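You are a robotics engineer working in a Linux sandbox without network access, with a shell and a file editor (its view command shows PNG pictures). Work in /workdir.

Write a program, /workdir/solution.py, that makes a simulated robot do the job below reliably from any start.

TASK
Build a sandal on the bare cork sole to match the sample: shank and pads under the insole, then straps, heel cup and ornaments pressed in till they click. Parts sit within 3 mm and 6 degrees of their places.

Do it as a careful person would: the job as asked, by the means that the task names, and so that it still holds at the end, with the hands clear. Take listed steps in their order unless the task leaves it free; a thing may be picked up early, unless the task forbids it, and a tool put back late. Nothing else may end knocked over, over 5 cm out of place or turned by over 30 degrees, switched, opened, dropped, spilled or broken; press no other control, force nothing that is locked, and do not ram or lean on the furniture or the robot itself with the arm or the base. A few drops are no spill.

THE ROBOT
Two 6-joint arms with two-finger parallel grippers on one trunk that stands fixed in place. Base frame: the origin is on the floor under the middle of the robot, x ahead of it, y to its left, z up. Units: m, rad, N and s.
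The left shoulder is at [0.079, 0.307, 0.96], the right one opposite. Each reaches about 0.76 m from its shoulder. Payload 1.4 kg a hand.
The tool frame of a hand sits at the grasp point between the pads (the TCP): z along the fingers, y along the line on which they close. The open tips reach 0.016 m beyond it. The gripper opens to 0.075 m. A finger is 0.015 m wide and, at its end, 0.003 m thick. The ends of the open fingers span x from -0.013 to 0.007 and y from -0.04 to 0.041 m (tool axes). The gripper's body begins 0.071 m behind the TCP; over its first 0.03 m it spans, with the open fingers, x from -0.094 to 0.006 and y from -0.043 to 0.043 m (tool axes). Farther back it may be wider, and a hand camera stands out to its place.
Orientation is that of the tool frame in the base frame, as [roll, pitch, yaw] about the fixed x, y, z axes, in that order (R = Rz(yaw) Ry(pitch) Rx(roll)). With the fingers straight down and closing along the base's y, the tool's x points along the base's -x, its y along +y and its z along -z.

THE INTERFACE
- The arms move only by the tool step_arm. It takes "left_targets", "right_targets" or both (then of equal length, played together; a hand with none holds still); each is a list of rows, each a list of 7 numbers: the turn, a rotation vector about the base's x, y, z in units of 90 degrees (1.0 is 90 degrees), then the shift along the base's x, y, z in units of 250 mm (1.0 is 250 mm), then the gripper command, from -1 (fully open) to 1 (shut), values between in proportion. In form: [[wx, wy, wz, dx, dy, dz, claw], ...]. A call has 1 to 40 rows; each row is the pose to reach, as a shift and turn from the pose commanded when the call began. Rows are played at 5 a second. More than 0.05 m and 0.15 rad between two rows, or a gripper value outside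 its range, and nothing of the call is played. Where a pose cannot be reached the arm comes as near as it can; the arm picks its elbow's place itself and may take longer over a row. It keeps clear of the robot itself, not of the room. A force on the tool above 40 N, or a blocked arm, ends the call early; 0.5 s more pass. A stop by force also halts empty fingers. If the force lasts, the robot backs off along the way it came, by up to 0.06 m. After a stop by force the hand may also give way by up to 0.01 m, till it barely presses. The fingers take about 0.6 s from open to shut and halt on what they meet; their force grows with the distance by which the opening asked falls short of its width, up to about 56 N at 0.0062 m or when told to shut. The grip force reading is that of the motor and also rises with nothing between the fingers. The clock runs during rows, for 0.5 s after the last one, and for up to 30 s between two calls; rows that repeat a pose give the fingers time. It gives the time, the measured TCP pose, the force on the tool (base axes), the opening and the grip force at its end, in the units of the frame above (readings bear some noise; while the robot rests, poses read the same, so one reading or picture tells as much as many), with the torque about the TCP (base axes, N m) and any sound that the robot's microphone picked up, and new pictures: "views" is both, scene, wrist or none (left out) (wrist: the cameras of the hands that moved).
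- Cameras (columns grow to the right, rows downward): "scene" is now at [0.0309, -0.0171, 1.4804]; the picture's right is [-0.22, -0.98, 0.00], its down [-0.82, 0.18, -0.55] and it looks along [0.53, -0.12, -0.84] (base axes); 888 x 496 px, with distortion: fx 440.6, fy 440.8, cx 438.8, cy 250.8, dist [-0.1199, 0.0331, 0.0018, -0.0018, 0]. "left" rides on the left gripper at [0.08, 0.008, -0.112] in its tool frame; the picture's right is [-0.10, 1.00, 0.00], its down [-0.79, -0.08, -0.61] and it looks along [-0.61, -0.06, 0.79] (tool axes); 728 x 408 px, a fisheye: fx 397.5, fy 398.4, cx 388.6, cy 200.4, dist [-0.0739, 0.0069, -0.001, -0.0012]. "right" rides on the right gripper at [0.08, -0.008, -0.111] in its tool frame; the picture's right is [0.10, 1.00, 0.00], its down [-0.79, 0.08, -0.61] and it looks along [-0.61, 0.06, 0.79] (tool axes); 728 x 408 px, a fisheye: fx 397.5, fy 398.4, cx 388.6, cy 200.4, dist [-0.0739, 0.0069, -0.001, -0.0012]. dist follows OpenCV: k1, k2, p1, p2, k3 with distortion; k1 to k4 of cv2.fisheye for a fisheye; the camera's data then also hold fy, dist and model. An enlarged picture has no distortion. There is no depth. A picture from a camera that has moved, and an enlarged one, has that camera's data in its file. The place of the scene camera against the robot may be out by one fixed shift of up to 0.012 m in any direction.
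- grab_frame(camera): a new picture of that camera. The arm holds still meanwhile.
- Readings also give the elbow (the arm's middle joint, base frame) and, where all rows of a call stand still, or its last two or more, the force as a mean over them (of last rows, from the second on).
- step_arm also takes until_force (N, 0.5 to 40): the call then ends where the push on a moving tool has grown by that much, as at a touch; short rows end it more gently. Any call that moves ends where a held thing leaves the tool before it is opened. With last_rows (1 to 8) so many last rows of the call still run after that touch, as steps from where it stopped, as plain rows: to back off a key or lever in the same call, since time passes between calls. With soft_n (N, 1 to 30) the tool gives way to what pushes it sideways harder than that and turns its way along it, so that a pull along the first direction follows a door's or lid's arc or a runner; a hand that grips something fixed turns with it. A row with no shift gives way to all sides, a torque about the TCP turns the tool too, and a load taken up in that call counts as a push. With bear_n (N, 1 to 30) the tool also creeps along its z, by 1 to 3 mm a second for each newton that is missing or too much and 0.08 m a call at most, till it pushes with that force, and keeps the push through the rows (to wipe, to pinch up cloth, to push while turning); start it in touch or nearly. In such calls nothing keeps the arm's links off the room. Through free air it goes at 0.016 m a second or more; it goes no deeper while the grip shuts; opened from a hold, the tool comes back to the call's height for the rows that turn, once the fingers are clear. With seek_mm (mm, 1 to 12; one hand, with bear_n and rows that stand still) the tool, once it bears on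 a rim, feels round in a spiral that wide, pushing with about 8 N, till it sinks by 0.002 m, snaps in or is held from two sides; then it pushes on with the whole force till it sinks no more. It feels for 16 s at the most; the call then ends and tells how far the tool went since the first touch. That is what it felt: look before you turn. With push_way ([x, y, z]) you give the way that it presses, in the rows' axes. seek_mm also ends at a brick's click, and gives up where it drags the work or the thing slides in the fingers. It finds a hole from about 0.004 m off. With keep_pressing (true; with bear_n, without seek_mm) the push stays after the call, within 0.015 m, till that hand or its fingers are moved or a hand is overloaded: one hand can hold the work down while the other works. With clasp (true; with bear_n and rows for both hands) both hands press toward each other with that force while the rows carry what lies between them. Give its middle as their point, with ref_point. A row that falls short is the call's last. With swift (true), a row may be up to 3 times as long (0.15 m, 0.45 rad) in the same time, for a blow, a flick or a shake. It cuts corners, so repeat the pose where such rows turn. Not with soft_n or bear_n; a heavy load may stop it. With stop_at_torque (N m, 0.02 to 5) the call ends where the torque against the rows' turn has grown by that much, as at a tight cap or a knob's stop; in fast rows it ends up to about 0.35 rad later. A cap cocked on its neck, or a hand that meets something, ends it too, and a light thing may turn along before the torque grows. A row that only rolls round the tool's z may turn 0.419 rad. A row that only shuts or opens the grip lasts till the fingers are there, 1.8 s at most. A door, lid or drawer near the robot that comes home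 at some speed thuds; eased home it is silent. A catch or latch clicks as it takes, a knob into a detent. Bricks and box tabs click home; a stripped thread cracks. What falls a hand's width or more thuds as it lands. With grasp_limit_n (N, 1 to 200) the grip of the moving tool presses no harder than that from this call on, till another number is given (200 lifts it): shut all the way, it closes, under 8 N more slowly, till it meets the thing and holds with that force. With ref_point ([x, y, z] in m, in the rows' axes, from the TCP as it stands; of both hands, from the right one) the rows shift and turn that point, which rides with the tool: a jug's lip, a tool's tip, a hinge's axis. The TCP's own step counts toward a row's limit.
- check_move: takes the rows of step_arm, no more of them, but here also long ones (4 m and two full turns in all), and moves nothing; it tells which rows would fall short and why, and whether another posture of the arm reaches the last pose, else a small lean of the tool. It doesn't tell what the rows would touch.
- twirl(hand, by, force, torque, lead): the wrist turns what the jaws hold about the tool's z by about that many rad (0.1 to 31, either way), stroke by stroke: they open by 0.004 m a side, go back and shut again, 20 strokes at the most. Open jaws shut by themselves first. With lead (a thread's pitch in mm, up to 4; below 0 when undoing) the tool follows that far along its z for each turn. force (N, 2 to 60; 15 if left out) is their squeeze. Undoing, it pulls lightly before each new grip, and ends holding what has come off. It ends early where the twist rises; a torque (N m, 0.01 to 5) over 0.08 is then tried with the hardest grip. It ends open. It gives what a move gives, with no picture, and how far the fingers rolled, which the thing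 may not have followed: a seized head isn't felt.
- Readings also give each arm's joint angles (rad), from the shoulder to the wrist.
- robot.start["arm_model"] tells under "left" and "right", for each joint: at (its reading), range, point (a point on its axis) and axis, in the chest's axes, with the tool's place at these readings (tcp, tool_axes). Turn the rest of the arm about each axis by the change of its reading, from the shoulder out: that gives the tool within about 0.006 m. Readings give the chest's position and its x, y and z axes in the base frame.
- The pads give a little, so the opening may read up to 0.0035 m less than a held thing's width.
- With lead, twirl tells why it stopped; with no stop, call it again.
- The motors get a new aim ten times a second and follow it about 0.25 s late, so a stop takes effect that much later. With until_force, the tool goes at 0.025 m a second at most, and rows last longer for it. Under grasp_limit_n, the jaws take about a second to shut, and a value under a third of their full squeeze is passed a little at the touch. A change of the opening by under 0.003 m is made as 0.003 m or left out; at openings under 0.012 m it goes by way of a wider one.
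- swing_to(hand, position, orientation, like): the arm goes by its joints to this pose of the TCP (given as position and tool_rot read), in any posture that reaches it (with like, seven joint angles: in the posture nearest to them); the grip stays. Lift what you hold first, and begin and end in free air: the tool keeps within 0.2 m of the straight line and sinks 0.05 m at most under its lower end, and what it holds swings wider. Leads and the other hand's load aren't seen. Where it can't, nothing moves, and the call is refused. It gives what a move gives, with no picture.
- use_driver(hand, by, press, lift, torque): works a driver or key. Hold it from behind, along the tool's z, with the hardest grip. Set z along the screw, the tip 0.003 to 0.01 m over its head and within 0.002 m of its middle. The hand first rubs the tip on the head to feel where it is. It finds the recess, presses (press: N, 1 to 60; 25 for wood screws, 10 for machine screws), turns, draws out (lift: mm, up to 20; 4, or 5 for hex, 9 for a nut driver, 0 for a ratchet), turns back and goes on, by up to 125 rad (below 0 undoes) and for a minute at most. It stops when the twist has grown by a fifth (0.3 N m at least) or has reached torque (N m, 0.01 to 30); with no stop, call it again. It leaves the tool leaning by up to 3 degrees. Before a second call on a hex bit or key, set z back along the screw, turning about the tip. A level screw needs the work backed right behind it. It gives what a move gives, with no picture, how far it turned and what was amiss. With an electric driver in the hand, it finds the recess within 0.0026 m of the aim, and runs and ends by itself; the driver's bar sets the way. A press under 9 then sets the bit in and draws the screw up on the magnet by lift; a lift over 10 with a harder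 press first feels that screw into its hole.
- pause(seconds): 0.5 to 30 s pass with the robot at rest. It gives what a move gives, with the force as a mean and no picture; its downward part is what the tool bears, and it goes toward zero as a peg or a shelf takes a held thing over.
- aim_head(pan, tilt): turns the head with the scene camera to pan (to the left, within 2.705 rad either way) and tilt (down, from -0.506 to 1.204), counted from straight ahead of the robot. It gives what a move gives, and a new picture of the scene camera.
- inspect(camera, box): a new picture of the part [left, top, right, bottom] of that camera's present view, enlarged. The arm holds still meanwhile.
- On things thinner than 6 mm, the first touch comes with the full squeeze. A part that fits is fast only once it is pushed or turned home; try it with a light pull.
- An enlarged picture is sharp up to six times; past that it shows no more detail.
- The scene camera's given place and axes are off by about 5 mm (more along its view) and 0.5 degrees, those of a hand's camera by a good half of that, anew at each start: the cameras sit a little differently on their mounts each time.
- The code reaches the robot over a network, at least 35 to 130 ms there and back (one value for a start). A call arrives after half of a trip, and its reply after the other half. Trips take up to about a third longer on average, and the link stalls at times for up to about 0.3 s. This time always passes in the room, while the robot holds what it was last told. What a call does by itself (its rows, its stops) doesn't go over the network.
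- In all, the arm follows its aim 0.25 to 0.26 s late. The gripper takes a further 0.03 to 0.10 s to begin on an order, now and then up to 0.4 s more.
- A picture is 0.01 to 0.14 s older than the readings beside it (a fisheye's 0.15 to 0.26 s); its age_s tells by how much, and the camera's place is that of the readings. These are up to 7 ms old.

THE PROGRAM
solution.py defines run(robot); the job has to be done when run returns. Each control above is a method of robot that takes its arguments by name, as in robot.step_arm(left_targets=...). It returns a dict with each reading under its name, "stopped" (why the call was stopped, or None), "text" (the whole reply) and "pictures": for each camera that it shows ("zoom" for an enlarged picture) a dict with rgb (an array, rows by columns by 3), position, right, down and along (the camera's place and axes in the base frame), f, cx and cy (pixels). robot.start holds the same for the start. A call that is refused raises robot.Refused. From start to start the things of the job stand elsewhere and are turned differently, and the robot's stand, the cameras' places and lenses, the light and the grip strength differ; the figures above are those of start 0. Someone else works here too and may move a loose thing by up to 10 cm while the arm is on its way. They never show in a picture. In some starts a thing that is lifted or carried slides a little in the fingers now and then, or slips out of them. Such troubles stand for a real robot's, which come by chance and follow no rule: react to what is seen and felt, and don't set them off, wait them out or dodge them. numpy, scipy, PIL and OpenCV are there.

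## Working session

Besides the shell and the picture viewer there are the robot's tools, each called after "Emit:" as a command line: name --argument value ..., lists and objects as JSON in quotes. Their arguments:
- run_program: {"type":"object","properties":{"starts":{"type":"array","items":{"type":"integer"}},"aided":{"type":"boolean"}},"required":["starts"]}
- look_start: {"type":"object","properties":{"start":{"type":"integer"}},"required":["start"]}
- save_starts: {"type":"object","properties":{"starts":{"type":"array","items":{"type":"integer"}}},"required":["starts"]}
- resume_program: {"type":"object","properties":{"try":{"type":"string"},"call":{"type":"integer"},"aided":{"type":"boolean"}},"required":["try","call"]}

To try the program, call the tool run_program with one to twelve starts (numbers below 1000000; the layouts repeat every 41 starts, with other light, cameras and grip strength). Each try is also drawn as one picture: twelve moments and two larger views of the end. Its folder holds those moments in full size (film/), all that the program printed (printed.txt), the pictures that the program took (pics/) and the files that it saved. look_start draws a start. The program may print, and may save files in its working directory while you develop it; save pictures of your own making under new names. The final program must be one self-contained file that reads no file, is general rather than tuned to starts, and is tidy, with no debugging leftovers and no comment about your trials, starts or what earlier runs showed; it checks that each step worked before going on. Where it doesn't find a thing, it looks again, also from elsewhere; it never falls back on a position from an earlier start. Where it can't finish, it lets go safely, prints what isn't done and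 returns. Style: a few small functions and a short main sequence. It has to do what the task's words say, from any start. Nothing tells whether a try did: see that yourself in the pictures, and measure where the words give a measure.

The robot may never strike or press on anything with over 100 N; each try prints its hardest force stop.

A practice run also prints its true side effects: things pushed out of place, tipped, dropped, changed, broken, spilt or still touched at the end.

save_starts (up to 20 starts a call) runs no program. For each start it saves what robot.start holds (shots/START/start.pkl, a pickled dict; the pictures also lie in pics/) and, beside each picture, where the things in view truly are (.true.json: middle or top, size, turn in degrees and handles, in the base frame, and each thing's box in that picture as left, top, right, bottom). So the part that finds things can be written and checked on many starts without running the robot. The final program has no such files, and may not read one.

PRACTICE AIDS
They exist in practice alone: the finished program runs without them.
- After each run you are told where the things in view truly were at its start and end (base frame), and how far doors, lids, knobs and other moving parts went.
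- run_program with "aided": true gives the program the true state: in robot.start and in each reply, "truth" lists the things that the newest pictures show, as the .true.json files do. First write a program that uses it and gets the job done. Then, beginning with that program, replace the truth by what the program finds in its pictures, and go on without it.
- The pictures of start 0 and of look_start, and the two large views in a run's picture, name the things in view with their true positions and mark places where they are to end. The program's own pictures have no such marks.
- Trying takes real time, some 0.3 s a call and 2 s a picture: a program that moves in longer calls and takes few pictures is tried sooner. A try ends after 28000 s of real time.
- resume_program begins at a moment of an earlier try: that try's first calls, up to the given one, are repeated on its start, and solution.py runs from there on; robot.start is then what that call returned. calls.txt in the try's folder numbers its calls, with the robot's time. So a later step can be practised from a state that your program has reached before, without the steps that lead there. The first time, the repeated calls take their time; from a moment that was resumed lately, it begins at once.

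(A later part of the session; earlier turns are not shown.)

```bash
cd /workdir; cat src/60_plan.py src/70_bench.py
```

```text
# ---------------------------------------------------------------- planning

LEANS = range(-50, 51, 10)
SIGHT_LINE = np.linspace((80, 0, -112), (45, 0, -35), 4) * MM


@functools.lru_cache(maxsize=80)
def hand_balls(opening):
    """Balls (x, y, z, radius) that stand for the gripper, in the tool frame."""
    depths = np.r_[16:-24:-4, -24:-63:-9.5]
    front, back, inner, outer = (np.interp(-depths, -np.array(FINGER_RINGS)[:, 0], v) for v in np.array(FINGER_RINGS).T[1:])
    edges = [(front, outer), (back, np.minimum(outer, inner + 3)), ((front + back) / 2, outer / 2 + 1)]
    balls = [np.c_[x, side * (opening / 2 + y), depths, (16 - depths) / 20] for x, y in edges for side in (-1, 1)]
    balls.append(np.c_[tips(opening) / MM, np.zeros(4)])
    balls.append([(-92, side * (opening / 2 + y), -54, 2) for side in (-1, 1) for y in (4, 16, 28)])
    balls.append([(x, y, -75, 12) for x in (-88, -44, 0) for y in np.linspace(-1, 1, 5) * max(35, opening / 2 + 15)])
    balls.append([(85, 0, -115, 23), (45, 0, -115, 24), (-44, 0, -115, 38), (-44, 0, -155, 38)])
    return np.concatenate(balls) * MM


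class Room:
    """Distances to the things on the table, to the wall, to the furniture beside the table and to the robot's plate."""
    CELL, LAYERS = 0.002, 80

    def __init__(self, table, things):
        self.table, self.corner = table, np.r_[table[0] - 0.04, TABLE_Z]
        heights = np.zeros(((TABLE_SIZE + 0.08) / self.CELL).astype(int))
        for solid, T in things:
            points = (apply(T, solid.skin[0]) - self.corner) / self.CELL
            cells = np.clip(np.rint(points[:, :2]).astype(int), 0, np.array(heights.shape) - 1)
            np.maximum.at(heights, tuple(cells.T), points[:, 2] - 1)
        layers = [np.full(heights.shape, 0.06, np.float32)]
        for k in range(self.LAYERS):
            across = (cv2.distanceTransform((heights <= k).astype(np.uint8), cv2.DIST_L2, 3) - 0.5) * self.CELL
            layers.append(np.minimum(across, layers[-1] + 0.8 * self.CELL))
        self.field = np.stack(layers[1:], -1)

    def distance(self, points):
        x, y, z = np.moveaxis(points, -1, 0)
        cells = np.clip(np.rint((points - self.corner) / self.CELL).astype(int), 0, np.array(self.field.shape) - 1)
        things = self.field[tuple(np.moveaxis(cells, -1, 0))] + np.maximum(z - TABLE_Z - self.LAYERS * self.CELL, 0)
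        inside = np.minimum(y - self.table[0, 1], self.table[1, 1] - y)
        beside = np.minimum(np.max([inside + 0.06, z - 0.975, 0.13 - x], 0), np.max([inside + 0.12, z - 1.25, 0.23 - x], 0))
        plate = np.hypot(np.maximum(x - 0.16, 0), np.maximum(np.abs(z - 0.84) - 0.045, 0)) - 0.002
        return np.min([things, beside, self.table[1, 0] - x, plate], 0)

    def clearance(self, arm, joints, balls):
        """Least distance of an arm from everything, and its least height over the table."""
        T, points, axes = arm.chain(joints)
        links = np.stack([points[:, 2], points[:, 2:4].mean(1), points[:, 3], points[:, 4] + 0.04 * axes[:, 4],
                          points[:, 4] - 0.04 * axes[:, 4]], 1)
        centres = np.concatenate([apply(T, balls[:, :3]), links], 1).astype(np.float32)
        radii = np.r_[balls[:, 3], 0.055, 0.05, 0.05, 0.04, 0.04]
        return (self.distance(centres) - radii).min(1), (centres[..., 2] - radii).min(1) - TABLE_Z


class Grasp:
    """A way to hold a part: the tool's pose in the part's frame, and the width between the fingers (mm)."""

    def __init__(self, name, flip, centre, axis, lean, ahead=-UP, spare=5, floor=None, wall=False, pinch=None, cost=0.0,
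                 final=True):
        self.cost, self.final, self.width = cost, final, np.inf
        for _ in range(4 if wall else 1):
            y = unit(np.array(axis, float))
            z = Rotation.from_rotvec(y * np.radians(lean)).apply(unit(ahead - y * (y @ ahead)))
            R = np.c_[np.cross(y, z) * flip, y * flip, z]
            self.T = pose(R, (np.array(centre) - 13 * z) * MM)
            if floor is not None:
                self.T[2, 3] += floor * MM - apply(self.T, tips(0))[:, 2].min()
            held = self.between(name, 20 if wall else 80)
            if len(held) < 12:
                return
            if wall:
                normal = R @ np.linalg.svd(held - held.mean(0), full_matrices=False)[2][2]
                axis = normal * np.sign(normal @ y)
        low, high = held[:, 1].min(), held[:, 1].max()
        if pinch is not None:
            off = abs(apply(self.T, held[held[:, 1] > high - 0.3] * MM)[:, 1].mean() / MM - pinch)
            if off > 2:
                return
        self.T, self.away = self.T @ shift(0, (low + high) / 2 * MM, 0), unit(-z - 2 * ahead) @ R
        if held[:, 2].min() > -50 and (high - low < 8.5 or not wall):
            self.width, self.opening = high - low, round(min(OPEN, high - low + 2 * spare))

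    def between(self, name, reach):
        """Points of the part (mm, tool frame) that lie in the fingers' way."""
        x, y, z = points = apply(inv(self.T), SOLIDS[name].skin[0]).T / MM
        rings = np.array(FINGER_RINGS)
        back, outer = (np.interp(-z, -rings[:, 0], rings[:, k]) for k in (2, 4))
        return points.T[(z < 17) & (x < 7.5) & (x > np.minimum(back, -7.5)) & (np.abs(y) < reach / 2 + outer)]


def strap_grasps(name):
    """From above by the edges; by the wall while it lies on an edge; and by a leg, aslant, to stand it up."""
    (line, normals), edge = arch_of(name), SLOTS[name][3] / 2 + 3
    yield from (dict(centre=(0, 0, line[:, 1].max() - 5), axis=(0, 1, 0), lean=lean, spare=4) for lean in LEANS)
    legs = [(0, z, slant) for z in (11, 13, 17, 24, 32) for slant in (43, 47, 51, 53) if z < 0.5 * line[:, 1].max()]
    walls = [(i, line[i, 1], slant) for i in np.linspace(1, len(line) // 2, 5).astype(int) for slant in (-30, -15, 0, 15, 30)]
    for (i, z, slant), side in itertools.product(legs + walls, (1, -1)):
        yield dict(centre=(line[i, 0], side * (edge - (edge / 2 - 3 if slant > 30 else 9)), z), lean=side * slant, wall=True,
                   axis=(normals[i, 0], 0, normals[i, 1]), ahead=np.array([0, -side, 0]), spare=6, final=False)


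def cup_grasps():
    """Across both sides, where a press bears on all tabs alike; across the front, to stand it up; or by the rim."""
    for y, lean in itertools.product((11, 14, 17, 20), LEANS):
        yield dict(centre=(0, y, 38), axis=(1, 0, 0), lean=lean, pinch=CUP_MIDDLE)
    for lean in (*range(-45, 46, 15), -60, -75, -90, -105, -120):
        yield dict(centre=(0, 35, 24), axis=(1, 0, 0), lean=lean, final=False)
    wall = curve(mirrored(CUP_WALL), 29)
    for i, lean in itertools.product((2, 5, 8, 11, 14, 17, 20, 23, 26), range(-75, 76, 15)):
        yield dict(centre=wall[i] - 8 * UP, axis=(*normals_of(wall)[i], 0), lean=lean, spare=4, wall=True, cost=2,
                   final=7 < i < 21)


def plain_grasps(name):
    """Square to the part's sides; or askew, where there is no other way to reach it."""
    centre, floor, axes = {
        "shank": ((0, 0, 0), 1.5, (0,)), "heel pad": ((0, 0, 0), 3.3, (0,)), "forefoot pad": ((0, 0, 0), 3.3, (90, 0, 35, -35)),
        "insole": ((-2, -18, 0), -3.5, (1.7,)), "buckle": ((0, 0, 0), 3.2, (90, 0, 65, -65))}.get(name, ((0, 0, 0), 6.8, (0,)))
    for (rank, yaw), lean in itertools.product(enumerate(axes), range(0, 56, 5) if name in ROUND else (-57, *LEANS, 57)):
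        yield dict(centre=centre, axis=turn(2, np.radians(yaw))[:, 0], lean=lean, floor=floor, cost=1.5 * rank, final=rank < 2)
    if name == "shank":
        for y, slope, lean in itertools.product((-27, 27), (-30, -20, -10, 10, 20, 30), (-25, 0, 25)):
            yield dict(centre=(0, y, 1), axis=turn(1, np.radians(slope))[:, 0], lean=lean, cost=abs(slope) / 10, final=False)
    elif name == "insole":
        yield from (dict(centre=centre, axis=(1, 0.03, 0), lean=lean, floor=0.8, cost=2 + abs(lean) / 5) for lean in range(-20, 21, 5))
        for slope, lean in itertools.product((-12, -6, 6, 12), (-20, 0, 20)):
            yield dict(centre=(-2, -18, -abs(slope) / 2), axis=(1, 0.03, np.radians(slope)), lean=lean, cost=3, final=False)
    elif name in CARRIERS and name in ROUND:
        yield from (dict(centre=(0, 0, 8), axis=(1, 0, 0), lean=lean, cost=0.5, final=False) for lean in range(-180, 180, 15))


@functools.cache
def grasps_of(name):
    ways = strap_grasps(name) if name in ARCHES else cup_grasps() if name == "heel cup" else plain_grasps(name)
    grasps = [Grasp(name, flip, **way) for way in ways for flip in (1, -1)]
    return [grasp for grasp in grasps if grasp.width < OPEN - 4]


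def posture_costs(arm, room, tools, opening):
    """Cost of bringing the tool to each of these poses; infinite where that cannot be done."""
    costs, can = np.full(len(tools), np.inf), np.flatnonzero(tools[:, 2, 2] < -0.5)
    joints, play = arm.inverse(tools[can])
    can, joints, play = (v[play > 0.06] for v in (can, joints, play))
    play = np.min([play, arm.inverse(tools[can] @ shift(0, 0, -0.04))[1], arm.inverse(shift(0, 0, 0.02) @ tools[can])[1]], 0)
    can, joints, play = (v[play > 0.04] for v in (can, joints, play))
    if len(can):
        free, height = room.clearance(arm, joints, hand_balls(opening))
        cramped = 0.006 / np.maximum(free, 2e-4) - 5000 * np.minimum(free, 0) + 0.001 / np.maximum(height, 1e-4)
        strained = 4 * (1 + tools[can, 2, 2]) + 0.08 / play + np.interp(joints[:, 2], (0.5, 0.9, 1.25), (6, 1, 0))
        blinkered = 3 * np.clip(1 - room.distance(apply(tools[can], SIGHT_LINE)).min(1) / 0.035, 0, 1)
        costs[can] = np.where((free > -0.004) & (height > 0.0005), cramped + strained + blinkered, np.inf)
    return costs


def drop_of(name, grip, opening):
    """The lift that keeps the fingers off the table when they put down a flat part that they reach under."""
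    return shift(0, 0, 0 if name in UPPERS else max(0, 0.0015 - apply(grip, tips(opening))[:, 2].min()))


def grasp_costs(arms, room, name, poses, dropped=False):
    """Costs by arm, grasp and pose of the part."""
    lifts = [drop_of(name, g.T, g.opening) if dropped and name == "shank" else np.eye(4) for g in grasps_of(name)]
    return np.array([[g.cost + posture_costs(arm, room, lift @ poses @ g.T, g.opening) for g, lift in zip(grasps_of(name), lifts)]
                     for arm in arms])


def free_places(name, room):
    """Resting poses on free spots of the table, for a part to be put down and taken anew."""
    (x0, y0), (x1, y1) = room.table
    spots = np.array([(x, y, TABLE_Z) for x in np.arange(max(x0 + 0.06, 0.26), min(x1 - 0.07, 0.58), 0.01)
                      for y in np.arange(max(y0 + 0.12, -0.5), min(y1 - 0.12, 0.5), 0.01)])
    free = room.distance(spots) - min(SOLIDS[name].radius, 0.042)
    merit, chosen = np.where(free > 0.008, np.minimum(free, 0.04), 0), []
    while merit.max() > 0 and len(chosen) < 36:
        chosen.append(spots[merit.argmax()])
        merit[np.linalg.norm(spots - chosen[-1], axis=1) < 0.055] = 0
    tilts = (6, 90) if name in ARCHES else (0, 90) if name in UPPERS else (0,)
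    poses = np.array([lying(name, tilt, x, y, yaw) for x, y, _ in chosen for tilt in tilts for yaw in yaws_of(name, tilt, 20)])
    points = apply(poses, few(SOLIDS[name].skin[0]))
    return poses[(room.distance(points).min(1) > 0.008) & ((points[..., :2] > room.table[0]) & (points[..., :2] < room.table[1])).all((1, 2))]


class Plan:
    """What the rest of a part's way to its seat costs, by arm and grasp, directly or by way of stops on the table."""

    def __init__(self, arms, name, seat_pose, room):
        self.arms, self.name, self.room, self.twins = arms, name, room, twins_of(name)
        self.seats = shift(0, 0, 0.012 if name in INLAYS else 0.005) @ seat_pose @ self.twins
        self.ahead = 2 * grasp_costs(arms, room, name, self.seats).min(2)
        self.ahead[:, [not grasp.final for grasp in grasps_of(name)]] = np.inf

    def stops(self):
        """Poses in which the part can be put down, and the cost from each onward."""
        places, twins = free_places(self.name, self.room), self.twins[::max(1, len(self.twins) // 12)]
        poses = (places[:, None] @ twins).reshape(-1, 4, 4)
        costs = grasp_costs(self.arms, self.room, self.name, poses, dropped=True)
        for _ in range(3):
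            onward = 6 + np.repeat((costs + self.ahead[..., None]).min((0, 1)).reshape(-1, len(twins)).min(1), len(twins))
            self.ahead = np.minimum(self.ahead, (costs + onward).min(2, initial=np.inf))
        return poses, onward

    def choose(self, T, room, habit):
        """The best arm and grasp for the part at T, and the tool's pose for that. Habit favours the present posture."""
        grasps = grasps_of(self.name)
        tools = T @ self.twins @ np.array([grasp.T for grasp in grasps])[:, None]
        away = np.array([np.minimum(np.abs(arm.inverse(tools)[0] - arm.joints).max(-1), 0.6) for arm in self.arms])
        costs = grasp_costs(self.arms, room, self.name, settled(self.name, T) @ self.twins)
        if (costs + self.ahead[..., None]).min() > 10.5:
            self.stops
        costs += self.ahead[..., None] + habit * away
        if np.isinf(costs.min()):
            raise Trouble(f"no hand can get at the {self.name}")
        a, g, k = np.unravel_index(costs.argmin(), costs.shape)
        return self.arms[a], grasps[g], tools[g, k]

    def goal(self, arm, grip, opening, final):
        """Where to take the part, given the tool's pose in its frame, and whether that is the seat."""
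        direct = 2 * posture_costs(arm, self.room, self.seats @ grip, opening) + (0 if final else np.inf)
        if direct.min() > 9:
            poses, onward = self.stops
            poses = drop_of(self.name, grip, opening) @ poses
            away = np.abs(arm.inverse(poses @ grip)[0] - arm.joints).max(-1)
            costs = posture_costs(arm, self.room, poses @ grip, opening) + onward + 0.3 * away
            if costs.min(initial=np.inf) < direct.min():
                return poses[costs.argmin()], False
        if np.isinf(direct.min()):
            raise Trouble(f"there is no place for the {self.name}")
        return self.seats[direct.argmin()], True


def route(hand, goal, room, load=None):
    """Corners of a short, clear way to these joint positions. A load (points in the tool frame) stays over the table."""
    def lifts(joints):
        raised = [hand.inverse(shift(0, 0, h) @ hand.forward(joints)) for h in (0.03, 0.06, 0.1, 0.15)]
        return [joints] + [u for u, play in raised if play > 0.04]

    def drawn_in(joints, part):
        return joints + part * (TUCKED - joints) * [0, 1, 1, 1, 1, 0]

    start, best = hand.joints, (np.inf, None)
    balls = hand_balls(round(max(hand.width, hand.opening)))
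    balls = balls if load is None else np.r_[balls, np.c_[load, np.zeros(len(load))]]
    for a, b, part in itertools.product(lifts(start), lifts(goal), (0, 0.25, 0.55, 1)):
        corners = np.array([start, a, drawn_in(a, part), drawn_in(b, part), b, goal])
        run = np.r_[0, np.cumsum(np.abs(np.diff(corners, axis=0)) @ [0.4, 0.4, 0.3, 0.2, 0.2, 0.08])]
        if run[-1] < best[0]:
            at = np.linspace(0, run[-1], int(run[-1] / 0.015) + 2)
            path = np.stack([np.interp(at, run, joint) for joint in corners.T], 1)
            free = np.min(room.clearance(hand, path, balls), 0)
            cost = run[-1] + (np.maximum(0.025 - free, 0) ** 2).sum() * 1500 + 10 * (free < min(0.002, free[0], free[-1]) - 0.001).sum()
            if load is not None:
                cost += 2 * np.maximum(room.table[0] + 0.04 - hand.forward(path)[:, :2, 3], 0).sum()
            best = min(best, (cost, [c for c, step in zip(corners[1:], np.diff(run)) if step > 1e-6] or [goal]), key=lambda b: b[0])
    if best[0] > 20:
        raise Trouble("there is no clear way")
    return best[1]


def viewpoints(hand, room, point, near, far, height):
    """Joint positions, at least so high over the table, at which the hand's camera sees this point above the fingers."""
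    middle, spread = np.array([0, 0.4, 1.5, 0.7, 0, 0]), np.array([1.4, 0.8, 1.0, 0.75, 0.6, 1.8])
    joints = middle + spread * np.random.default_rng(0).uniform(-1, 1, (120000, 6))
    local = apply(inv(hand.forward(joints) @ hand.mount), np.array([point]))[:, 0]
    distance = np.linalg.norm(local, axis=1)
    joints = joints[(unit(local) @ unit(np.array([0, -0.17, 1])) > 0.993) & (distance > near) & (distance < far)]
    free, above = room.clearance(hand, joints, hand_balls(OPEN))
    tools = hand.forward(joints)
    return joints[(free > 0.04) & (above > height) & (tools[:, 2, 2] < -0.6) & ((tools @ hand.mount)[:, 2, 2] < -0.6)]


# ---------------------------------------------------------------- the bench

class Bench:
    """The hands, and what is known of where things are."""

    def __init__(self, robot):
        self.rig = Rig(robot)
        self.hands = [Hand(self.rig, side) for side in ("left", "right")]
        self.table, self.poses, self.built = None, {}, ()
        self.correction = np.eye(4)

    def solid(self, name):
        return sandal(self.built) if name == "sole" else SOLIDS[name]

    def things(self, *without):
        return [(self.solid(name), T) for name, T in self.poses.items() if name not in without]

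    def room(self, *without):
        sunk = {name: shift(0, 0, -0.002 if name in ("block", "rest", "stand") else 0) @ T for name, T in self.poses.items()}
        return Room(self.table, [(self.solid(name), T) for name, T in sunk.items() if name not in without])

    def in_view(self, hand, *without):
        """What the hand's camera may see besides these things."""
        near = [(solid, T) for solid, T in self.things(*without) if np.linalg.norm(T[:3, 3] - hand.tool[:3, 3]) < 0.35]
        held = [(SOLIDS[hand.held], hand.tool @ hand.hold)] if hand.held and hand.held not in without else []
        return near + held + [(fingers(round(hand.width, 1)), hand.tool)]

    def park(self, hand):
        goal = TUCKED + [1.1 * hand.outward, 0, 0, 0, 0, 0]
        if np.abs(hand.joints - goal).max() > 0.1:
            hand.go(*(route(hand, goal, self.room()) if self.poses else [np.r_[hand.joints[0], goal[1:]], goal]))

    def travel(self, hand, goal):
        """Takes a hand to these joint positions, with the other out of the way."""
        self.park(self.hands[hand is self.hands[0]])
        load = apply(hand.hold, few(SOLIDS[hand.held].skin[0])) if hand.held else None
        hand.go(*route(hand, goal, self.room(), load))


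def overview(bench):
    """The table as seen from straight above, put together from enlarged pictures of the head's camera."""
    for hand in bench.hands:
        bench.park(hand)
    lens = bench.rig("aim_head", pan=0.0, tilt=1.0)["pictures"]["scene"]
    shots = []
    for xs, ys in itertools.product(((0.12, 0.34), (0.33, 0.57), (0.56, 0.9)), ((-0.72, -0.23), (-0.24, 0.24), (0.23, 0.72))):
        corners = np.array(list(itertools.product(xs, ys, [TABLE_Z])))
        pixels = np.clip(raw_pixels(lens, apply(inv(Picture(lens).T), corners)), 0, lens["rgb"].shape[1::-1])
        box = np.r_[pixels.min(0), pixels.max(0)].astype(int).tolist()
        shots.append(bench.rig("inspect", camera="scene", box=box)["pictures"]["zoom"])
    return top_view(shots)


def loose(bench):
    return [name for name in SEATS if name not in bench.built]


def note(bench, found):
    """Takes down the poses of things that were found, and of the supports that some of them lie on."""
    for name, T in found.items():
        bench.poses[name] = T = settled(name, T)
        if name in SUPPORTS and T[2, 3] > TABLE_Z + 0.006 and name != "buckle":
            bench.poses.setdefault(SUPPORTS[name][0], shift(0, 0, -SUPPORTS[name][1]) @ T)


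def survey(bench):
    """Finds what the head's camera shows."""
    view = overview(bench)
    if bench.table is None:
        bench.table = find_table(view)
    back = inv(bench.correction)
    solids = {name: bench.solid(name) for name in ("sole", "sample", "stand", "sign", *loose(bench))}
    found = Finder(view, bench.table + back[:2, 3]).search(solids, {name: back @ T for name, T in bench.poses.items()})
    for name in loose(bench):
        bench.poses.pop(name, None)
    note(bench, {name: bench.correction @ T for name, T in found.items()})


def fit_mount(hand, views):
    """Corrects the place of the hand's camera by where it shows the fingers: views are pictures with their openings."""
    T, info = np.eye(4), belief(np.eye(4), hand.mount, [0.002] * 3 + [0.005] * 3)
    for reach in (30, 20, 12, 8, 5, 3, 3):
        H, g = info.copy(), info @ gap(np.eye(4), T)
        for picture, width in views:
            picture = picture.placed(hand.mount)
            outline = Outline(picture, fingers(round(width, 1)), T)
            J, (offset, power) = slopes(picture, outline, T), outline.measure(picture, reach)
            w = np.clip(power / 0.6, 0, 1) ** 2 * ~outline.plain * (outline.points[:, 2] > -0.025) * min(1, outline.spacing / 12)
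            w /= (1 + (offset / (0.5 * reach)) ** 2) ** 2 / (0.25 * reach) ** -2
            H, g = H + J.T @ (w[:, None] * J), g + J.T @ (w * offset)
        T = nudged(T, np.linalg.solve(H, g))
    hand.mount = inv(T) @ hand.mount


def fit_offsets(bench, sightings, guess):
    """Joint offsets and the sole's pose that agree with all sightings: hand, joint readings, sole in the camera's frame."""
    def sole(x):
        return shift(*x[12:14], 0) @ guess @ pose(turn(2, x[14]))

    def errors(x):
        offsets = dict(zip(bench.hands, x[:12].reshape(2, 6)))
        gaps = [gap(hand.forward(joints + offsets[hand]) @ hand.mount @ seen, sole(x)) for hand, joints, seen in sightings]
        return np.r_[np.ravel(gaps / np.array([0.001, 0.001, 0.001, 0.005, 0.005, 0.003])), x / np.repeat([0.03, 0.008, 0.02], [12, 2, 1])]

    x = least_squares(errors, np.zeros(15), loss="soft_l1", f_scale=2).x
    bench.hands[0].offsets, bench.hands[1].offsets = x[:12].reshape(2, 6)
    bench.poses["sole"] = sole(x)
    return errors(x)


def calibrate(bench):
    """Each hand looks at the sole and its own fingers from several sides, to learn where it truly is."""
    guess, sightings = bench.poses["sole"], []
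    top = guess @ shift(0, 0, TOP * MM)
    for hand in bench.hands:
        spots = viewpoints(hand, bench.room(), top[:3, 3], 0.2, 0.34, 0.09)
        apart, views = hand.forward(spots)[:, 2, 3].copy(), []
        for opening in (75, 20, 60, 35, 50, 75):
            hand.opening, goal = opening, spots[apart.argmax()]
            apart = np.minimum(apart if views else np.inf, np.linalg.norm((spots - goal) * [1.5, 1, 1, 1, 1, 0.5], axis=1))
            bench.travel(hand, goal)
            points = np.r_[apply(bench.poses["sole"], SOLIDS["sole"].points), apply(hand.tool, fingers(opening).points)]
            picture, T = hand.look(points), bench.poses["sole"]
            others = bench.in_view(hand, "sole")
            start = swung(picture, bench.solid("sole"), T, 0.05, others[-1:])
            fit = Fit([(picture, others[-1:])], bench.solid("sole"), T, belief(T, picture.T, [0.02] * 3 + [0.06] * 3),
                      (30, 24, 16, 12, 8, 5, 3, 3), start, 900)
            views.append((picture, hand.width))
            trace("calibration", hand, picture, bench.solid("sole"), fit, T, others[-1:])
            if fit.quality > 0.5:
                sightings.append((hand, hand.joints - hand.offsets, inv(picture.T) @ fit.T))
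                fit_offsets(bench, sightings, guess)
        fit_mount(hand, views)
        if sum(seen[0] is hand for seen in sightings) < 3:
            raise Trouble("a hand's camera does not make out the sole")
    trace("residuals", fit_offsets(bench, sightings, guess)[:-15].reshape(-1, 6).std(0))
    moved_by = shift(bench.poses["sole"][:3, 3] - guess[:3, 3])
    bench.poses.update({name: moved_by @ T for name, T in bench.poses.items() if name != "sole"})
    bench.table, bench.correction = bench.table + moved_by[:2, 3], moved_by @ bench.correction


def trace(*what):
    pass


def reaches(picture, T, first):
    """Ever shorter distances (pixels) over which to look for edges near a pose, from so many millimetres down."""
    return np.maximum(np.geomspace(first, 0.5, 5) * MM * picture.scale(T[:3, 3]), 3)


def best_fit(fits, enough=0.85):
    """The first of these fits that is good enough, or else the best; a later one has to be clearly better."""
    best = None
    for fit in fits:
        best = fit if best is None or fit.quality > best.quality + 0.05 else best
        if best.quality > enough:
            break
    return best


def refit(bench, hand, picture, name, reach):
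    """Fits a resting thing, which is thought to be within reach (metres) of its known place, to a hand's picture."""
    solid, T, others = bench.solid(name), bench.poses[name], bench.in_view(hand, name)
    middle, eye, weights = middle_of(name, T), picture.T[:3, 3], np.array([reach, reach, 0.004]) ** -2
    ray = middle_of(name, swung(picture, solid, T, reach, others[-1:])) - eye
    ray *= (weights * ray) @ (middle - eye) / ((weights * ray) @ ray)
    roll = 0.1 if name == "heel cup" else 0.012
    prior = belief(T, shift(middle), [0.01, 0.01, 0.002, roll, roll, 0.1])
    fit = best_fit(Fit([(picture, others)], solid, T, prior, reaches(picture, T, 3.5), shift(eye + far * ray - middle) @ T)
                   for far in (1, 0.96, 1.04))
    trace(name, hand, picture, solid, fit, T, others)
    return fit


def watch(bench, hand, name, reach, wide=False):
    """Looks at a loose part and notes where it is; a wide look notes its neighbours too. Tells whether it was there."""
    points = apply(bench.poses[name], SOLIDS[name].points)
    margin = (0.09 if wide else reach) * np.array([[1, 0, 0], [-1, 0, 0], [0, 1, 0], [0, -1, 0]])
    picture = hand.look((few(points)[:, None] + margin).reshape(-1, 3))
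    fit = refit(bench, hand, picture, name, reach)
    if fit.quality < 0.55:
        return False
    bench.poses[name] = fit.T
    for other, T in bench.poses.items():
        near = np.linalg.norm(middle_of(other, T) - picture.T[:3, 3]) < 0.33
        if wide and near and other not in (name, "block", "rest") and picture.shows(middle_of(other, T)):
            fit = refit(bench, hand, picture, other, reach)
            if fit.quality > 0.65 and fit.seen > 100:
                bench.poses[other] = settled(other, fit.T)
    return True
```

```bash
cd /workdir; cat src/80_work.py src/85_fit.py src/90_main.py; cat dev/harness.py; cat full.sh dev/res.py
```

```text
# ---------------------------------------------------------------- taking and putting down

SQUEEZE = {"insole": 20, "heel pad": 20, "forefoot pad": 20}


def backed(tool, by):
    return tool @ shift(0, 0, -by)


def raised(T, by):
    return shift(0, 0, by) @ T


def approach(bench, name, plan):
    """Brings a hand close to the part and sees exactly where that lies. Gives the hand, the grasp and the tool's pose."""
    last = None
    for habit in (1, 4, 20, 40, 80, 80):
        hand, grasp, tool = plan.choose(bench.poses[name], bench.room(name), habit)
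        off = gap(backed(tool, 0.035), hand.tool)
        if hand is last and np.linalg.norm(off[:3]) < 0.006 and np.linalg.norm(off[3:]) < 0.06:
            return hand, grasp, tool
        standoffs = [0.035] if hand is last else [by for by in (0.09, 0.07, 0.05, 0.035) if hand.inverse(backed(tool, by))[1] > 0.03]
        hand.opening = grasp.opening if hand is last else max(grasp.opening, 60)
        bench.travel(hand, hand.inverse(backed(tool, standoffs[0]))[0])
        if not watch(bench, hand, name, 0.008 if hand is last else 0.025, wide=hand is not last):
            raise Trouble(f"the {name} is not where it was")
        last = hand
    raise Trouble(f"the hand does not get to the {name}")


def held_points(hand):
    return apply(hand.tool @ hand.hold, few(SOLIDS[hand.held].points))


def check_hold(bench, hand, picture=None, spread=(0.001, 0.0003, 0.001, 0.01, 0.03, 0.01)):
    """Measures how the part sits between the fingers, where it may have slid."""
    name, tool, picture = hand.held, hand.tool, picture or hand.look(held_points(hand))
    T, others, pads = tool @ hand.seen, bench.in_view(hand, hand.held), tool @ shift(0, 0, 0.012)

    def fits():
        slack = belief(T, pads, (0.004, 0.0005, 0.004, 0.04, 0.15, 0.04))
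        rough = (Fit([(picture, others)], SOLIDS[name], T, slack, reaches(picture, tool, 5),
                     swung(picture, SOLIDS[name], T, reach, others[-1:])).T for reach in (0.002, 0.012))
        for guess in itertools.chain([T], rough):
            yield Fit([(picture, others)], CLOSE_UP[name], guess, belief(guess, pads, spread), reaches(picture, tool, 2), count=800)

    fit = best_fit(fits(), 0.75)
    trace("hold " + name, hand, picture, CLOSE_UP[name], fit, T, others)
    if fit.quality < 0.5:
        raise Trouble(f"the {name} is not held as it should be")
    if np.linalg.norm(middle_of(name, fit.T) - middle_of(name, T)) > 1.5 * MM:
        hand.range = None
    hand.seen = inv(tool) @ fit.T


def pick(bench, name, plan):
    hand, grasp, tool = approach(bench, name, plan)
    hand.opening = grasp.opening
    hand.reach(backed(tool, 0.02), tool)
    for _ in range(3):
        off = gap(tool, hand.tool)
        trace("at grasp", off * 1000)
        if abs(off[2]) < 1.1 * MM and np.linalg.norm(off[:3]) < 2.5 * MM:
            break
        hand.reach(tool)
    hand.grip(0, grasp_limit_n=SQUEEZE.get(name, 30))
    hand.held, hand.grasp, hand.range = name, grasp, None
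    hand.seen = shift((inv(hand.tool) @ tool)[:3, 3] * [1, 0, 1]) @ inv(grasp.T)
    trace("gripped", name, hand.width, grasp.width, hand.reading("finger_force"))
    del bench.poses[name]
    hand.reach(raised(tool, 0.025))
    check_hold(bench, hand, spread=(0.001, 0.0005, 0.001, 0.04, 0.04, 0.04))
    return hand


def let_go(hand):
    """Opens the fingers and draws them back; gives the pose at which the part was left."""
    T, tool = hand.tool @ hand.hold, hand.tool
    hand.push(tool, T[:3, 3], 0 * UP, 1)
    hand.grip(max(hand.grasp.opening, 13))
    hand.held = None
    hand.reach(tool @ shift(0.008 * hand.grasp.away), tool @ shift(0.025 * hand.grasp.away))
    return T


def put_down(bench, hand, goal):
    name = hand.held
    bench.travel(hand, hand.inverse(raised(goal, 0.02) @ inv(hand.hold))[0])
    with contextlib.suppress(Trouble):
        check_hold(bench, hand)
    hand.reach(raised(goal, 0.005) @ inv(hand.hold), raised(goal, -0.003) @ inv(hand.hold), free=False)
    trace("put down", gap(hand.tool @ hand.hold, goal) * 1000)
    bench.poses[name] = settled(name, let_go(hand))


# ---------------------------------------------------------------- fitting the parts

DEPTHS = {**dict.fromkeys(SEATS, TAB), **{name: pocket[3] for name, pocket in POCKETS.items()}, "insole": TOP - FLOOR, **PINS}
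BESIDE = {"heel pad": (0, 20, 9), "forefoot pad": (0, -20, 9), "small stud": (6, 0, 5.4), "buckle": (0, 5, 3.6), "large stud": (0, 7, 5.6)}
SEARCH = [(0, 0), (0, 0), (1, 0), (-1, 0), (0, 0), (0, 1), (0, -1), (1.8, 0), (0, 0), (-1.8, 0), (0, 1.8), (0, -1.8)]
FORCES = (12, 19, 24, 28, 32, 35)
SHOULDER, WRIST_JOINTS = np.array([0, 1, 0, 0, 0, 0]), np.array([0, 0, 0, 1, 1, 1])


def look_at_seat(bench, hand, name):
    T = bench.poses["sole"] @ SEATS[name]
    around = np.array(list(itertools.product((-0.05, 0.05), (-0.05, 0.05), (0.005,))))
    return hand.look(np.r_[apply(T, np.r_[around, few(SOLIDS[name].points)]), hand.tool[None, :3, 3]])


def sight_seat(bench, hand, picture, name):
    """Measures the sole in a picture, and gives the pose in which the part belongs."""
    T, solid, others = bench.poses["sole"], bench.solid("sole"), bench.in_view(hand, "sole")
    prior = belief(T, T @ SEATS[name], [0.004, 0.004, 0.002, 0.01, 0.01, 0.02])
    fit = Fit([(picture, others)], solid, T, prior, reaches(picture, T @ SEATS[name], 4), swung(picture, solid, T, 0.01, others[-2:]), 1500)
    trace("sole", hand, picture, solid, fit, T, others)
    if fit.quality < 0.45:
        raise Trouble("the sole is not where it was")
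    bench.poses["sole"] = fit.T
    if name not in CARRIERS:
        return fit.T @ SEATS[name]
    T, solid = fit.T @ SEATS[CARRIERS[name]], CLOSE_UP[CARRIERS[name]]
    others.append((sandal(tuple(part for part in bench.built if part != CARRIERS[name])), fit.T))
    fit = Fit([(picture, others)], solid, T, [0.0004] * 3 + [0.015, 0.005, 0.01], reaches(picture, T, 2))
    trace("carrier", hand, picture, solid, fit, T, others)
    return fit.T @ inv(SEATS[CARRIERS[name]]) @ SEATS[name]


def sight_held(bench, hand):
    """Measures the held part and its seat in one picture."""
    picture = look_at_seat(bench, hand, hand.held)
    check_hold(bench, hand, picture)
    return sight_seat(bench, hand, picture, hand.held)


def span_of(name):
    return 0 if name in ROUND else 0.007 if name == "buckle" else 0.8 * SOLIDS[name].high[:2].max()


def miss_of(name, off):
    """The farthest sideways shift of a part's mating points, for this gap between two poses."""
    return np.hypot(*off[:2]) + span_of(name) * abs(off[5])


def touch_off(bench, hand, twin):
    """Rests a small part beside its place: the height at which it bears tells how far it is from the camera."""
    name = hand.held
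    aside = seat(*BESIDE[name])
    spot = sight_held(bench, hand) @ aside @ twin
    hover = hand.inverse(raised(spot, 0.006) @ inv(hand.hold))[0]
    hand.go(hover, pace=0.01)
    hand.go(hover - SHOULDER * 0.012 / hand.jacobian(hover, spot[:3, 3])[2, 1], pace=0.003, free=False)
    spot = sight_held(bench, hand) @ aside @ twin
    ray = middle_of(name, hand.tool @ hand.hold) - (hand.tool @ hand.mount)[:3, 3]
    hand.range = np.linalg.norm(ray) * (1 + gap(spot, hand.tool @ hand.hold)[2] / ray[2])
    trace("touch", gap(hand.tool @ hand.hold, spot) * [1e3, 1e3, 1e3, 57, 57, 57], "stretch", gap(hand.hold, hand.seen)[:3] * 1e3)
    hand.go(hover, hand.inverse(raised(mouth_of(hand, spot @ inv(aside @ twin) @ twin), 0.006) @ inv(hand.hold))[0], pace=0.006)


def mouth_of(hand, seat_pose):
    """The pose at which the held part, or else the fingertips, come down on the rim of its place."""
    below = max(0, -apply(inv(hand.hold), tips(hand.width))[:, 2].min())
    return raised(seat_pose, DEPTHS[hand.held] * MM + below)


def line_up(bench, hand, twin):
    """Aims the held part with the wrist, so that the shoulder alone will lower it into its place. Gives that pose and step."""
    name = hand.held
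    for tries in range(10):
        mouth = mouth_of(hand, sight_held(bench, hand) @ twin)
        joints, T = hand.joints, hand.tool @ hand.hold
        J, off = hand.jacobian(joints, T[:3, 3]), gap(mouth, T)
        weights = np.array([1, 1, 1, 0.01, 0.01, span_of(name) + 0.005])
        step = np.linalg.lstsq(J * (SHOULDER + WRIST_JOINTS) * weights[:, None], off * weights, rcond=None)[0]
        tilt, miss = np.hypot(*(off - J @ step)[3:5]), miss_of(name, off - J[:, 1] * off[2] / J[2, 1])
        trace("aim", off * [1e3, 1e3, 1e3, 57, 57, 57], f"miss {miss * 1e3:.1f} tilt {tilt * 57:.1f}")
        if not 1.5 * MM < -off[2] < 8 * MM or tilt * (span_of(name) + 0.03) > (1.2 + 0.1 * tries) * MM:
            hand.go(hand.inverse(mouth @ inv(hand.hold))[0] + SHOULDER * 4.5 * MM / J[2, 1], pace=0.01)
        elif miss > (0.6 + 0.1 * tries) * MM:
            hand.go(joints + step * WRIST_JOINTS)
        else:
            return mouth, (off[2] - 3.5 * MM) / J[2, 1]
    raise Trouble(f"the {name} cannot be lined up")


def set_in(bench, hand, twin):
    """Lowers the held part into the mouth of its place, and tries again for as long as it lands beside that."""
    name = hand.held
    bench.travel(hand, hand.inverse(raised(mouth_of(hand, bench.poses["sole"] @ SEATS[name] @ twin), 0.012) @ inv(hand.hold))[0])
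    for tries, (x, y) in enumerate(SEARCH):
        if tries % 4 == 0 and name in BESIDE:
            touch_off(bench, hand, twin)
        mouth, step = line_up(bench, hand, twin if name in INLAYS else twin @ seat(x, y, 0))
        hover = hand.joints
        hand.go(hover + SHOULDER * step, pace=0.002, free=False)
        if name not in INLAYS:
            trace("landed", gap(hand.tool @ hand.hold, mouth) * [1e3, 1e3, 1e3, 57, 57, 57])
            hand.push(raised(mouth, -0.002) @ inv(hand.hold), mouth[:3, 3], -5 * UP)
        mouth = mouth_of(hand, sight_seat(bench, hand, look_at_seat(bench, hand, name), name) @ twin)
        off = gap(mouth, hand.tool @ hand.hold)
        trace("down", -off * [1e3, 1e3, 1e3, 57, 57, 57])
        if off[2] > 1.6 * MM or name in INLAYS and miss_of(name, off) < (0.9 + 0.1 * tries) * MM:
            return mouth
        hand.push(hand.tool, mouth[:3, 3], 0 * UP, 1)
        hand.go(hover, pace=0.004)
    raise Trouble(f"the {name} does not go in")


def bear_down(hand, tool, point, forces):
    """Presses on a point, harder and harder until there is a click."""
    before = hand.rig.snaps
    for force in forces:
        hand.push(tool, point, -force * UP, 3)
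        trace("pressed", force, gap(hand.tool, tool) * [1e3, 1e3, 1e3, 57, 57, 57], hand.reading("ft_force"), hand.rig.snaps - before)
        if hand.rig.snaps > before:
            break
    hand.push(tool, point, -2 * UP, 3)


def tipped(name, T):
    """Poses of an inlay that has caught on one side of its hollow."""
    rise = DEPTHS[name] * MM / 2
    for way in turn(2, np.arange(8) * np.pi / 4)[:, 0]:
        slope = 3 * rise / np.ptp(apply(T, SOLIDS[name].points) @ way)
        yield nudged(T, np.r_[0.002 * way + rise * UP, slope * np.cross(way, UP)])


def sight_part(bench, hand, name, guess, twin):
    """Measures a part that was left in its place: gives its pose and its seat. Its range from the camera is in some doubt."""
    guess, picture = inv(bench.poses["sole"]) @ guess, look_at_seat(bench, hand, name)
    bench.poses[name] = bench.poses["sole"] @ SEATS[name]
    seat_pose, solid, others = sight_seat(bench, hand, picture, name) @ twin, CLOSE_UP[name], bench.in_view(hand, name)

    def fitted(T, spread):
        prior = belief(T, T, spread * np.r_[1, 1, 1, 1 / solid.high[[1, 0]], 1 / solid.radius])
        return Fit([(picture, others)], solid, T, prior, reaches(picture, T, 2.5))

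    fit = fitted(seat_pose, 0.0005)
    if fit.quality < 0.85:
        guesses = [seat_pose, bench.poses["sole"] @ guess, *(tipped(name, seat_pose) if name in INLAYS else ())]
        trace("home", fit.quality)
        fit = max(fit, *(fitted(T, 0.002) for T in guesses), key=lambda f: f.quality + 0.08 * (f is fit))
    trace("part " + name, hand, picture, solid, fit, seat_pose, others)
    if fit.quality < 0.5:
        raise Trouble(f"the {name} is not at its place")
    ray = unit(fit.T[:3, 3] - picture.T[:3, 3])
    bench.poses[name] = shift(ray * np.clip((seat_pose - fit.T)[:3, 3] @ ray, -0.005, 0.005)) @ fit.T
    return bench.poses[name], seat_pose


def unseated(name, T, seat_pose):
    """The farthest that a point of the part lies from its place; a round part may be turned."""
    off = gap(T, seat_pose) * [1, 1, 1, 1, 1, name not in ROUND]
    return np.linalg.norm(off[:3] + np.cross(off[3:], SOLIDS[name].points @ T[:3, :3].T), axis=1).max()


def fingertip_at(bench, hand, name, point, edge):
    """The best pose of the closed hand for pressing down on a point, so many mm toward the lower edge of its end."""
    turns = [turn(2, yaw) @ turn(1, np.pi + lean) for yaw in np.radians(range(0, 360, 15)) for lean in np.radians(range(-45, 46, 5))]
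    tools = np.array([pose(R, point - R @ [-edge * MM * np.clip(5 * R[2, 0], -1, 1), 0, 17.2 * MM]) for R in turns])
    costs = posture_costs(hand, bench.room(name), raised(tools, 0.012), 0) + 2 * np.abs(tools[:, 2, 0])
    costs += 0.5 * np.abs(hand.inverse(tools)[0] - hand.joints).max(1)
    if np.isinf(costs.min()):
        raise Trouble("there is no room for a fingertip")
    return tools[costs.argmin()]


def press_home(bench, hand, name):
    """Presses on the top of a part with the closed fingertips."""
    top = shift(0, 0, SOLIDS[name].high[2])
    point = (bench.poses["sole"] @ SEATS[name] @ top)[:3, 3]
    tool, hand.opening = shift(-point) @ fingertip_at(bench, hand, name, point, 4.5), 0
    bench.travel(hand, hand.inverse(shift(point + 0.014 * UP) @ tool)[0])
    point = (sight_seat(bench, hand, look_at_seat(bench, hand, name), name) @ top)[:3, 3]
    tool = shift(point) @ tool
    hand.reach(raised(tool, 0.006))
    trace("over", gap(hand.tool, tool) * 1e3, tool[2, :3])
    hand.reach(raised(tool, -0.002), free=False)
    bear_down(hand, tool, point, FORCES)
    hand.reach(raised(tool, 0.01), raised(tool, 0.025))


def stroke(bench, hand, name, T, seat_pose):
    """Presses on an inlay with the closed fingertips and draws it toward its place."""
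    top, way = apply(T, np.array([[0, 0, SOLIDS[name].high[2]]]))[0], ((seat_pose - T)[:3, 3] + 0.01 * T[:3, 2]) * [1, 1, 0]
    back, tool = hand.joints, fingertip_at(bench, hand, name, top, 7.7)
    hand.grip(0)
    hand.reach(raised(tool, 0.02), raised(tool, 0.006))
    hand.reach(raised(tool, -0.003), free=False)
    start = hand.tool
    for drag in (0.8, 1.3, 1.7, 2.1):
        hand.push(shift(way - 0.002 * UP) @ start, top, drag * unit(way) - 2.5 * UP, 1)
        trace("stroke", drag, (hand.tool - start)[:3, 3] * 1e3)
        if (hand.tool - start)[:3, 3] @ unit(way) > np.linalg.norm(way) + 1.5 * MM:
            break
    hand.push(hand.tool, top, -6 * UP)
    hand.push(hand.tool, top, 0 * UP, 1)
    hand.go(hand.inverse(raised(hand.tool, 0.012))[0], back, pace=0.02)


def fit_in(bench, hand, twin):
    """Puts the held part into its place, and sees that it sits there and, unless it is an inlay, has clicked."""
    name, snaps = hand.held, bench.rig.snaps
    mouth = set_in(bench, hand, twin)
    if name not in INLAYS and bench.rig.snaps == snaps:
        hand.grip(0, grasp_limit_n=30 if name in ARCHES else 45)
        middle = mouth @ seat(0, CUP_MIDDLE if name == "heel cup" else 0, 0)
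        bear_down(hand, raised(mouth, -DEPTHS[name] * MM) @ inv(hand.hold), middle[:3, 3], FORCES[:5])
    T = let_go(hand)
    for _ in range(6 if name in INLAYS else 4):
        if name not in INLAYS and bench.rig.snaps > snaps:
            return
        T, seat_pose = sight_part(bench, hand, name, T, twin)
        trace("unseated", unseated(name, T, seat_pose) * 1e3)
        if name in INLAYS and unseated(name, T, seat_pose) < 1.8 * MM:
            return
        if name in INLAYS:
            stroke(bench, hand, name, T, seat_pose)
        elif unseated(name, T, seat_pose) < 0.008 and name != "heel cup":
            press_home(bench, hand, name)
        else:
            break
    raise Trouble(f"the {name} does not sit right")


def install(bench, name):
    """Takes a part to its place, by way of the table if it has to be turned or handed over."""
    plan = Plan(bench.hands, name, bench.poses["sole"] @ SEATS[name], bench.room(name))
    for _ in range(5):
        hand = pick(bench, name, plan)
        goal, seated = plan.goal(hand, inv(hand.hold), hand.grasp.opening, hand.grasp.final)
        if seated:
            fit_in(bench, hand, inv(plan.seats[0]) @ goal)
            bench.built += (name,)
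            bench.poses.pop(name, None)
            trace("built", name)
            return
        put_down(bench, hand, goal)
    raise Trouble(f"the {name} cannot be brought to its place")


# ---------------------------------------------------------------- the job

def locate(bench, name):
    """Finds a part whose place is not known."""
    for _ in range(2):
        if name not in bench.poses:
            survey(bench)
    if name not in bench.poses:
        raise Trouble(f"the {name} is nowhere to be seen")


def free_hands(bench):
    """Puts down whatever is still held."""
    for hand in bench.hands:
        if hand.held and hand.width > 1:
            try:
                hand.reach(raised(hand.tool, 0.015))
                survey(bench)
                bench.poses.pop(hand.held, None)
                plan = Plan(bench.hands, hand.held, bench.poses["sole"] @ SEATS[hand.held], bench.room())
                put_down(bench, hand, plan.goal(hand, inv(hand.hold), hand.grasp.opening, False)[0])
            except Trouble as trouble:
                print(trouble)
        if hand.held:
            let_go(hand)


def build(bench, name):
    """Installs one part, and starts on it afresh after any mishap."""
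    for _ in range(6):
        try:
            locate(bench, name)
            return install(bench, name)
        except Trouble as trouble:
            print(f"{name}: {trouble}")
            trace("TROUBLE", trouble)
            free_hands(bench)
            bench.poses.pop(name, None)
    raise Trouble(f"the {name} could not be fitted")


def run(robot):
    bench = Bench(robot)
    try:
        for hand in bench.hands:
            hand.synchronise()
        locate(bench, "sole")
        calibrate(bench)
        for name in SEATS:
            build(bench, name)
    except (Trouble, robot.Refused) as trouble:
        print(f"Stopped: {trouble}. Not fitted: {', '.join(loose(bench))}.")
    for hand in bench.hands:
        bench.park(hand)
import sys,time,pickle,os; sys.path[:0]=['/workdir','/workdir/dev']
import sol
from sol import *
from logrig import Logged
np.set_printoptions(precision=1,suppress=True,linewidth=200)
U=np.array([1e3]*3+[57.3]*3)
class H:
    def __init__(s,robot):
        s.R=Logged(robot); s.out=open('trace.txt','w'); s.fits=[]; s.t0=time.time(); sol.trace=s.trace; s.bench=None; s.current=None
    def say(s,*a):
        with np.printoptions(precision=1,suppress=True): print(f'[{len(s.R.log)-1}]',*a,flush=True,file=s.out)
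    def trace(s,what,*a):
        if a and isinstance(a[0],Hand) and len(a)>3 and isinstance(a[3],Fit):
            hand,p,solid,fit,T=a[:5]; others=a[5] if len(a)>5 else ()
            o=Outline(p,solid,fit.T,others,700); im=(255*(p.rgb/255.)**.7).astype(np.uint8)
            if len(o.points):
                off,pw=o.measure(p,3)
                for x,u,b in zip(o.pixels,off,pw): cv2.circle(im,tuple((x*16).astype(int)),16,(0,255,0) if abs(u)<1.5 and b>.3 else (255,0,255),-1,cv2.LINE_AA,4)
            n=len(s.R.log)-1; cv2.imwrite(f'f{n:04d}_{what.replace(" ","_")}.jpg',im[...,::-1])
            s.fits.append((n,what,{k:v for k,v in p.__dict__.items() if k not in('rgb','blurs')},fit.T,T,hand.tool,hand.width)); pickle.dump(s.fits,open('fits.pkl','wb'))
            s.say(what,hand.side[0],f'q {fit.quality:.2f} n {fit.seen}',gap(fit.T,T)*U)
        elif what=='built': s.say('BUILT',*a,s.true_seat(a[0])); s.check(a[0])
        elif what in('touch','down','aim','pressed'): s.say(what,*a,s.true_seat(s.current,what!='pressed'))
        elif what=='gripped': s.current=a[0]; s.say(what,*a)
        else: s.say(what,*a)
    def true_seat(s,name,mouth=False):
        from tf import TRUE
        tr=s.truth()
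        if 'cork sole' not in tr: return ''
        k=[x for kk,x in tr.items() if kk.startswith(TRUE.get(name,name))]
        if not k: return ''
        S=lying('sole',0,*tr['cork sole']['centre'][:2],np.radians(tr['cork sole']['yaw']))
        return f"TRUE {((np.array(k[0]['centre'])-middle_of(name,S@SEATS[name]))*1e3-UP*DEPTHS[name]*mouth).round(1)} yaw {(k[0]['yaw']-tr['cork sole']['yaw']+90)%180-90} tilt {k[0]['tilt']}"
    def check(s,tag=''):
        b=s.bench; st=dict(table=b.table,poses=b.poses,built=b.built,correction=b.correction,hands=[{k:v for k,v in h.__dict__.items() if k!='rig'} for h in b.hands])
        n=len(s.R.log)-1; pickle.dump(st,open(f'state{n}.pkl','wb')); s.say('CHECKPOINT',tag,'t',b.rig.readings['time_s'],'wall',round(time.time()-s.t0))
    def restore(s,path):
        st=pickle.load(open(path,'rb')); b=s.bench=Bench.__new__(Bench); b.rig=Rig(s.R); b.hands=[]
        for d in st.pop('hands'):
            d.pop('hold',None); h=Hand.__new__(Hand); h.__dict__.update(d); h.rig=b.rig; b.hands.append(h)
        b.__dict__.update(st); return b
    def truth(s):
        d={}
        for e in s.R.log:
            for t in e.get('truth') or []: d[t['name']]=t
        return d
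    def compare(s):
        from tf import TRUE
        np.set_printoptions(precision=1)
        tr=s.truth(); out=[]
        for n,T in s.bench.poses.items():
            k=[x for kk,x in tr.items() if kk.startswith(TRUE.get(n,n))]
            if k: out.append(f"{n[:6]} {(middle_of(n,T)-k[0]['centre'])*1e3}")
        s.say(' '.join(out))

def full(robot):
    h=H(robot); B=sol.Bench
    def bench(r): h.bench=B(r); return h.bench
    sol.Bench=bench; cal=sol.calibrate
    def calibrate(b): cal(b); h.compare(); h.check('calibrated')
    sol.calibrate=calibrate
    try: sol.run(h.R)
    finally:
        for n in SEATS: h.say('END',n,h.true_seat(n))
        h.say('WALL',round(time.time()-h.t0)); h.R.save()
cd /workdir; python3 build.py; cat > solution.py <<'F'
import sys; sys.path[:0]=['/workdir','/workdir/dev']
from harness import full
def run(robot): full(robot)
F
import sys
run,n=sys.argv[1:3]; body=sys.argv[3] if len(sys.argv)>3 else 'for name in loose(b): build(b,name)'
open('/workdir/solution.py','w').write(f'''import sys; sys.path[:0]=['/workdir','/workdir/dev']
from harness import *
def run(robot):
    h=H(robot)
    try:
        b=h.restore('/workdir/runs/{run}/state{n}.pkl')
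        {body}
    except Trouble as t: print('STOP',t)
    finally:
        for n in SEATS: h.say('END',n,h.true_seat(n))
        h.R.save()
''')
```

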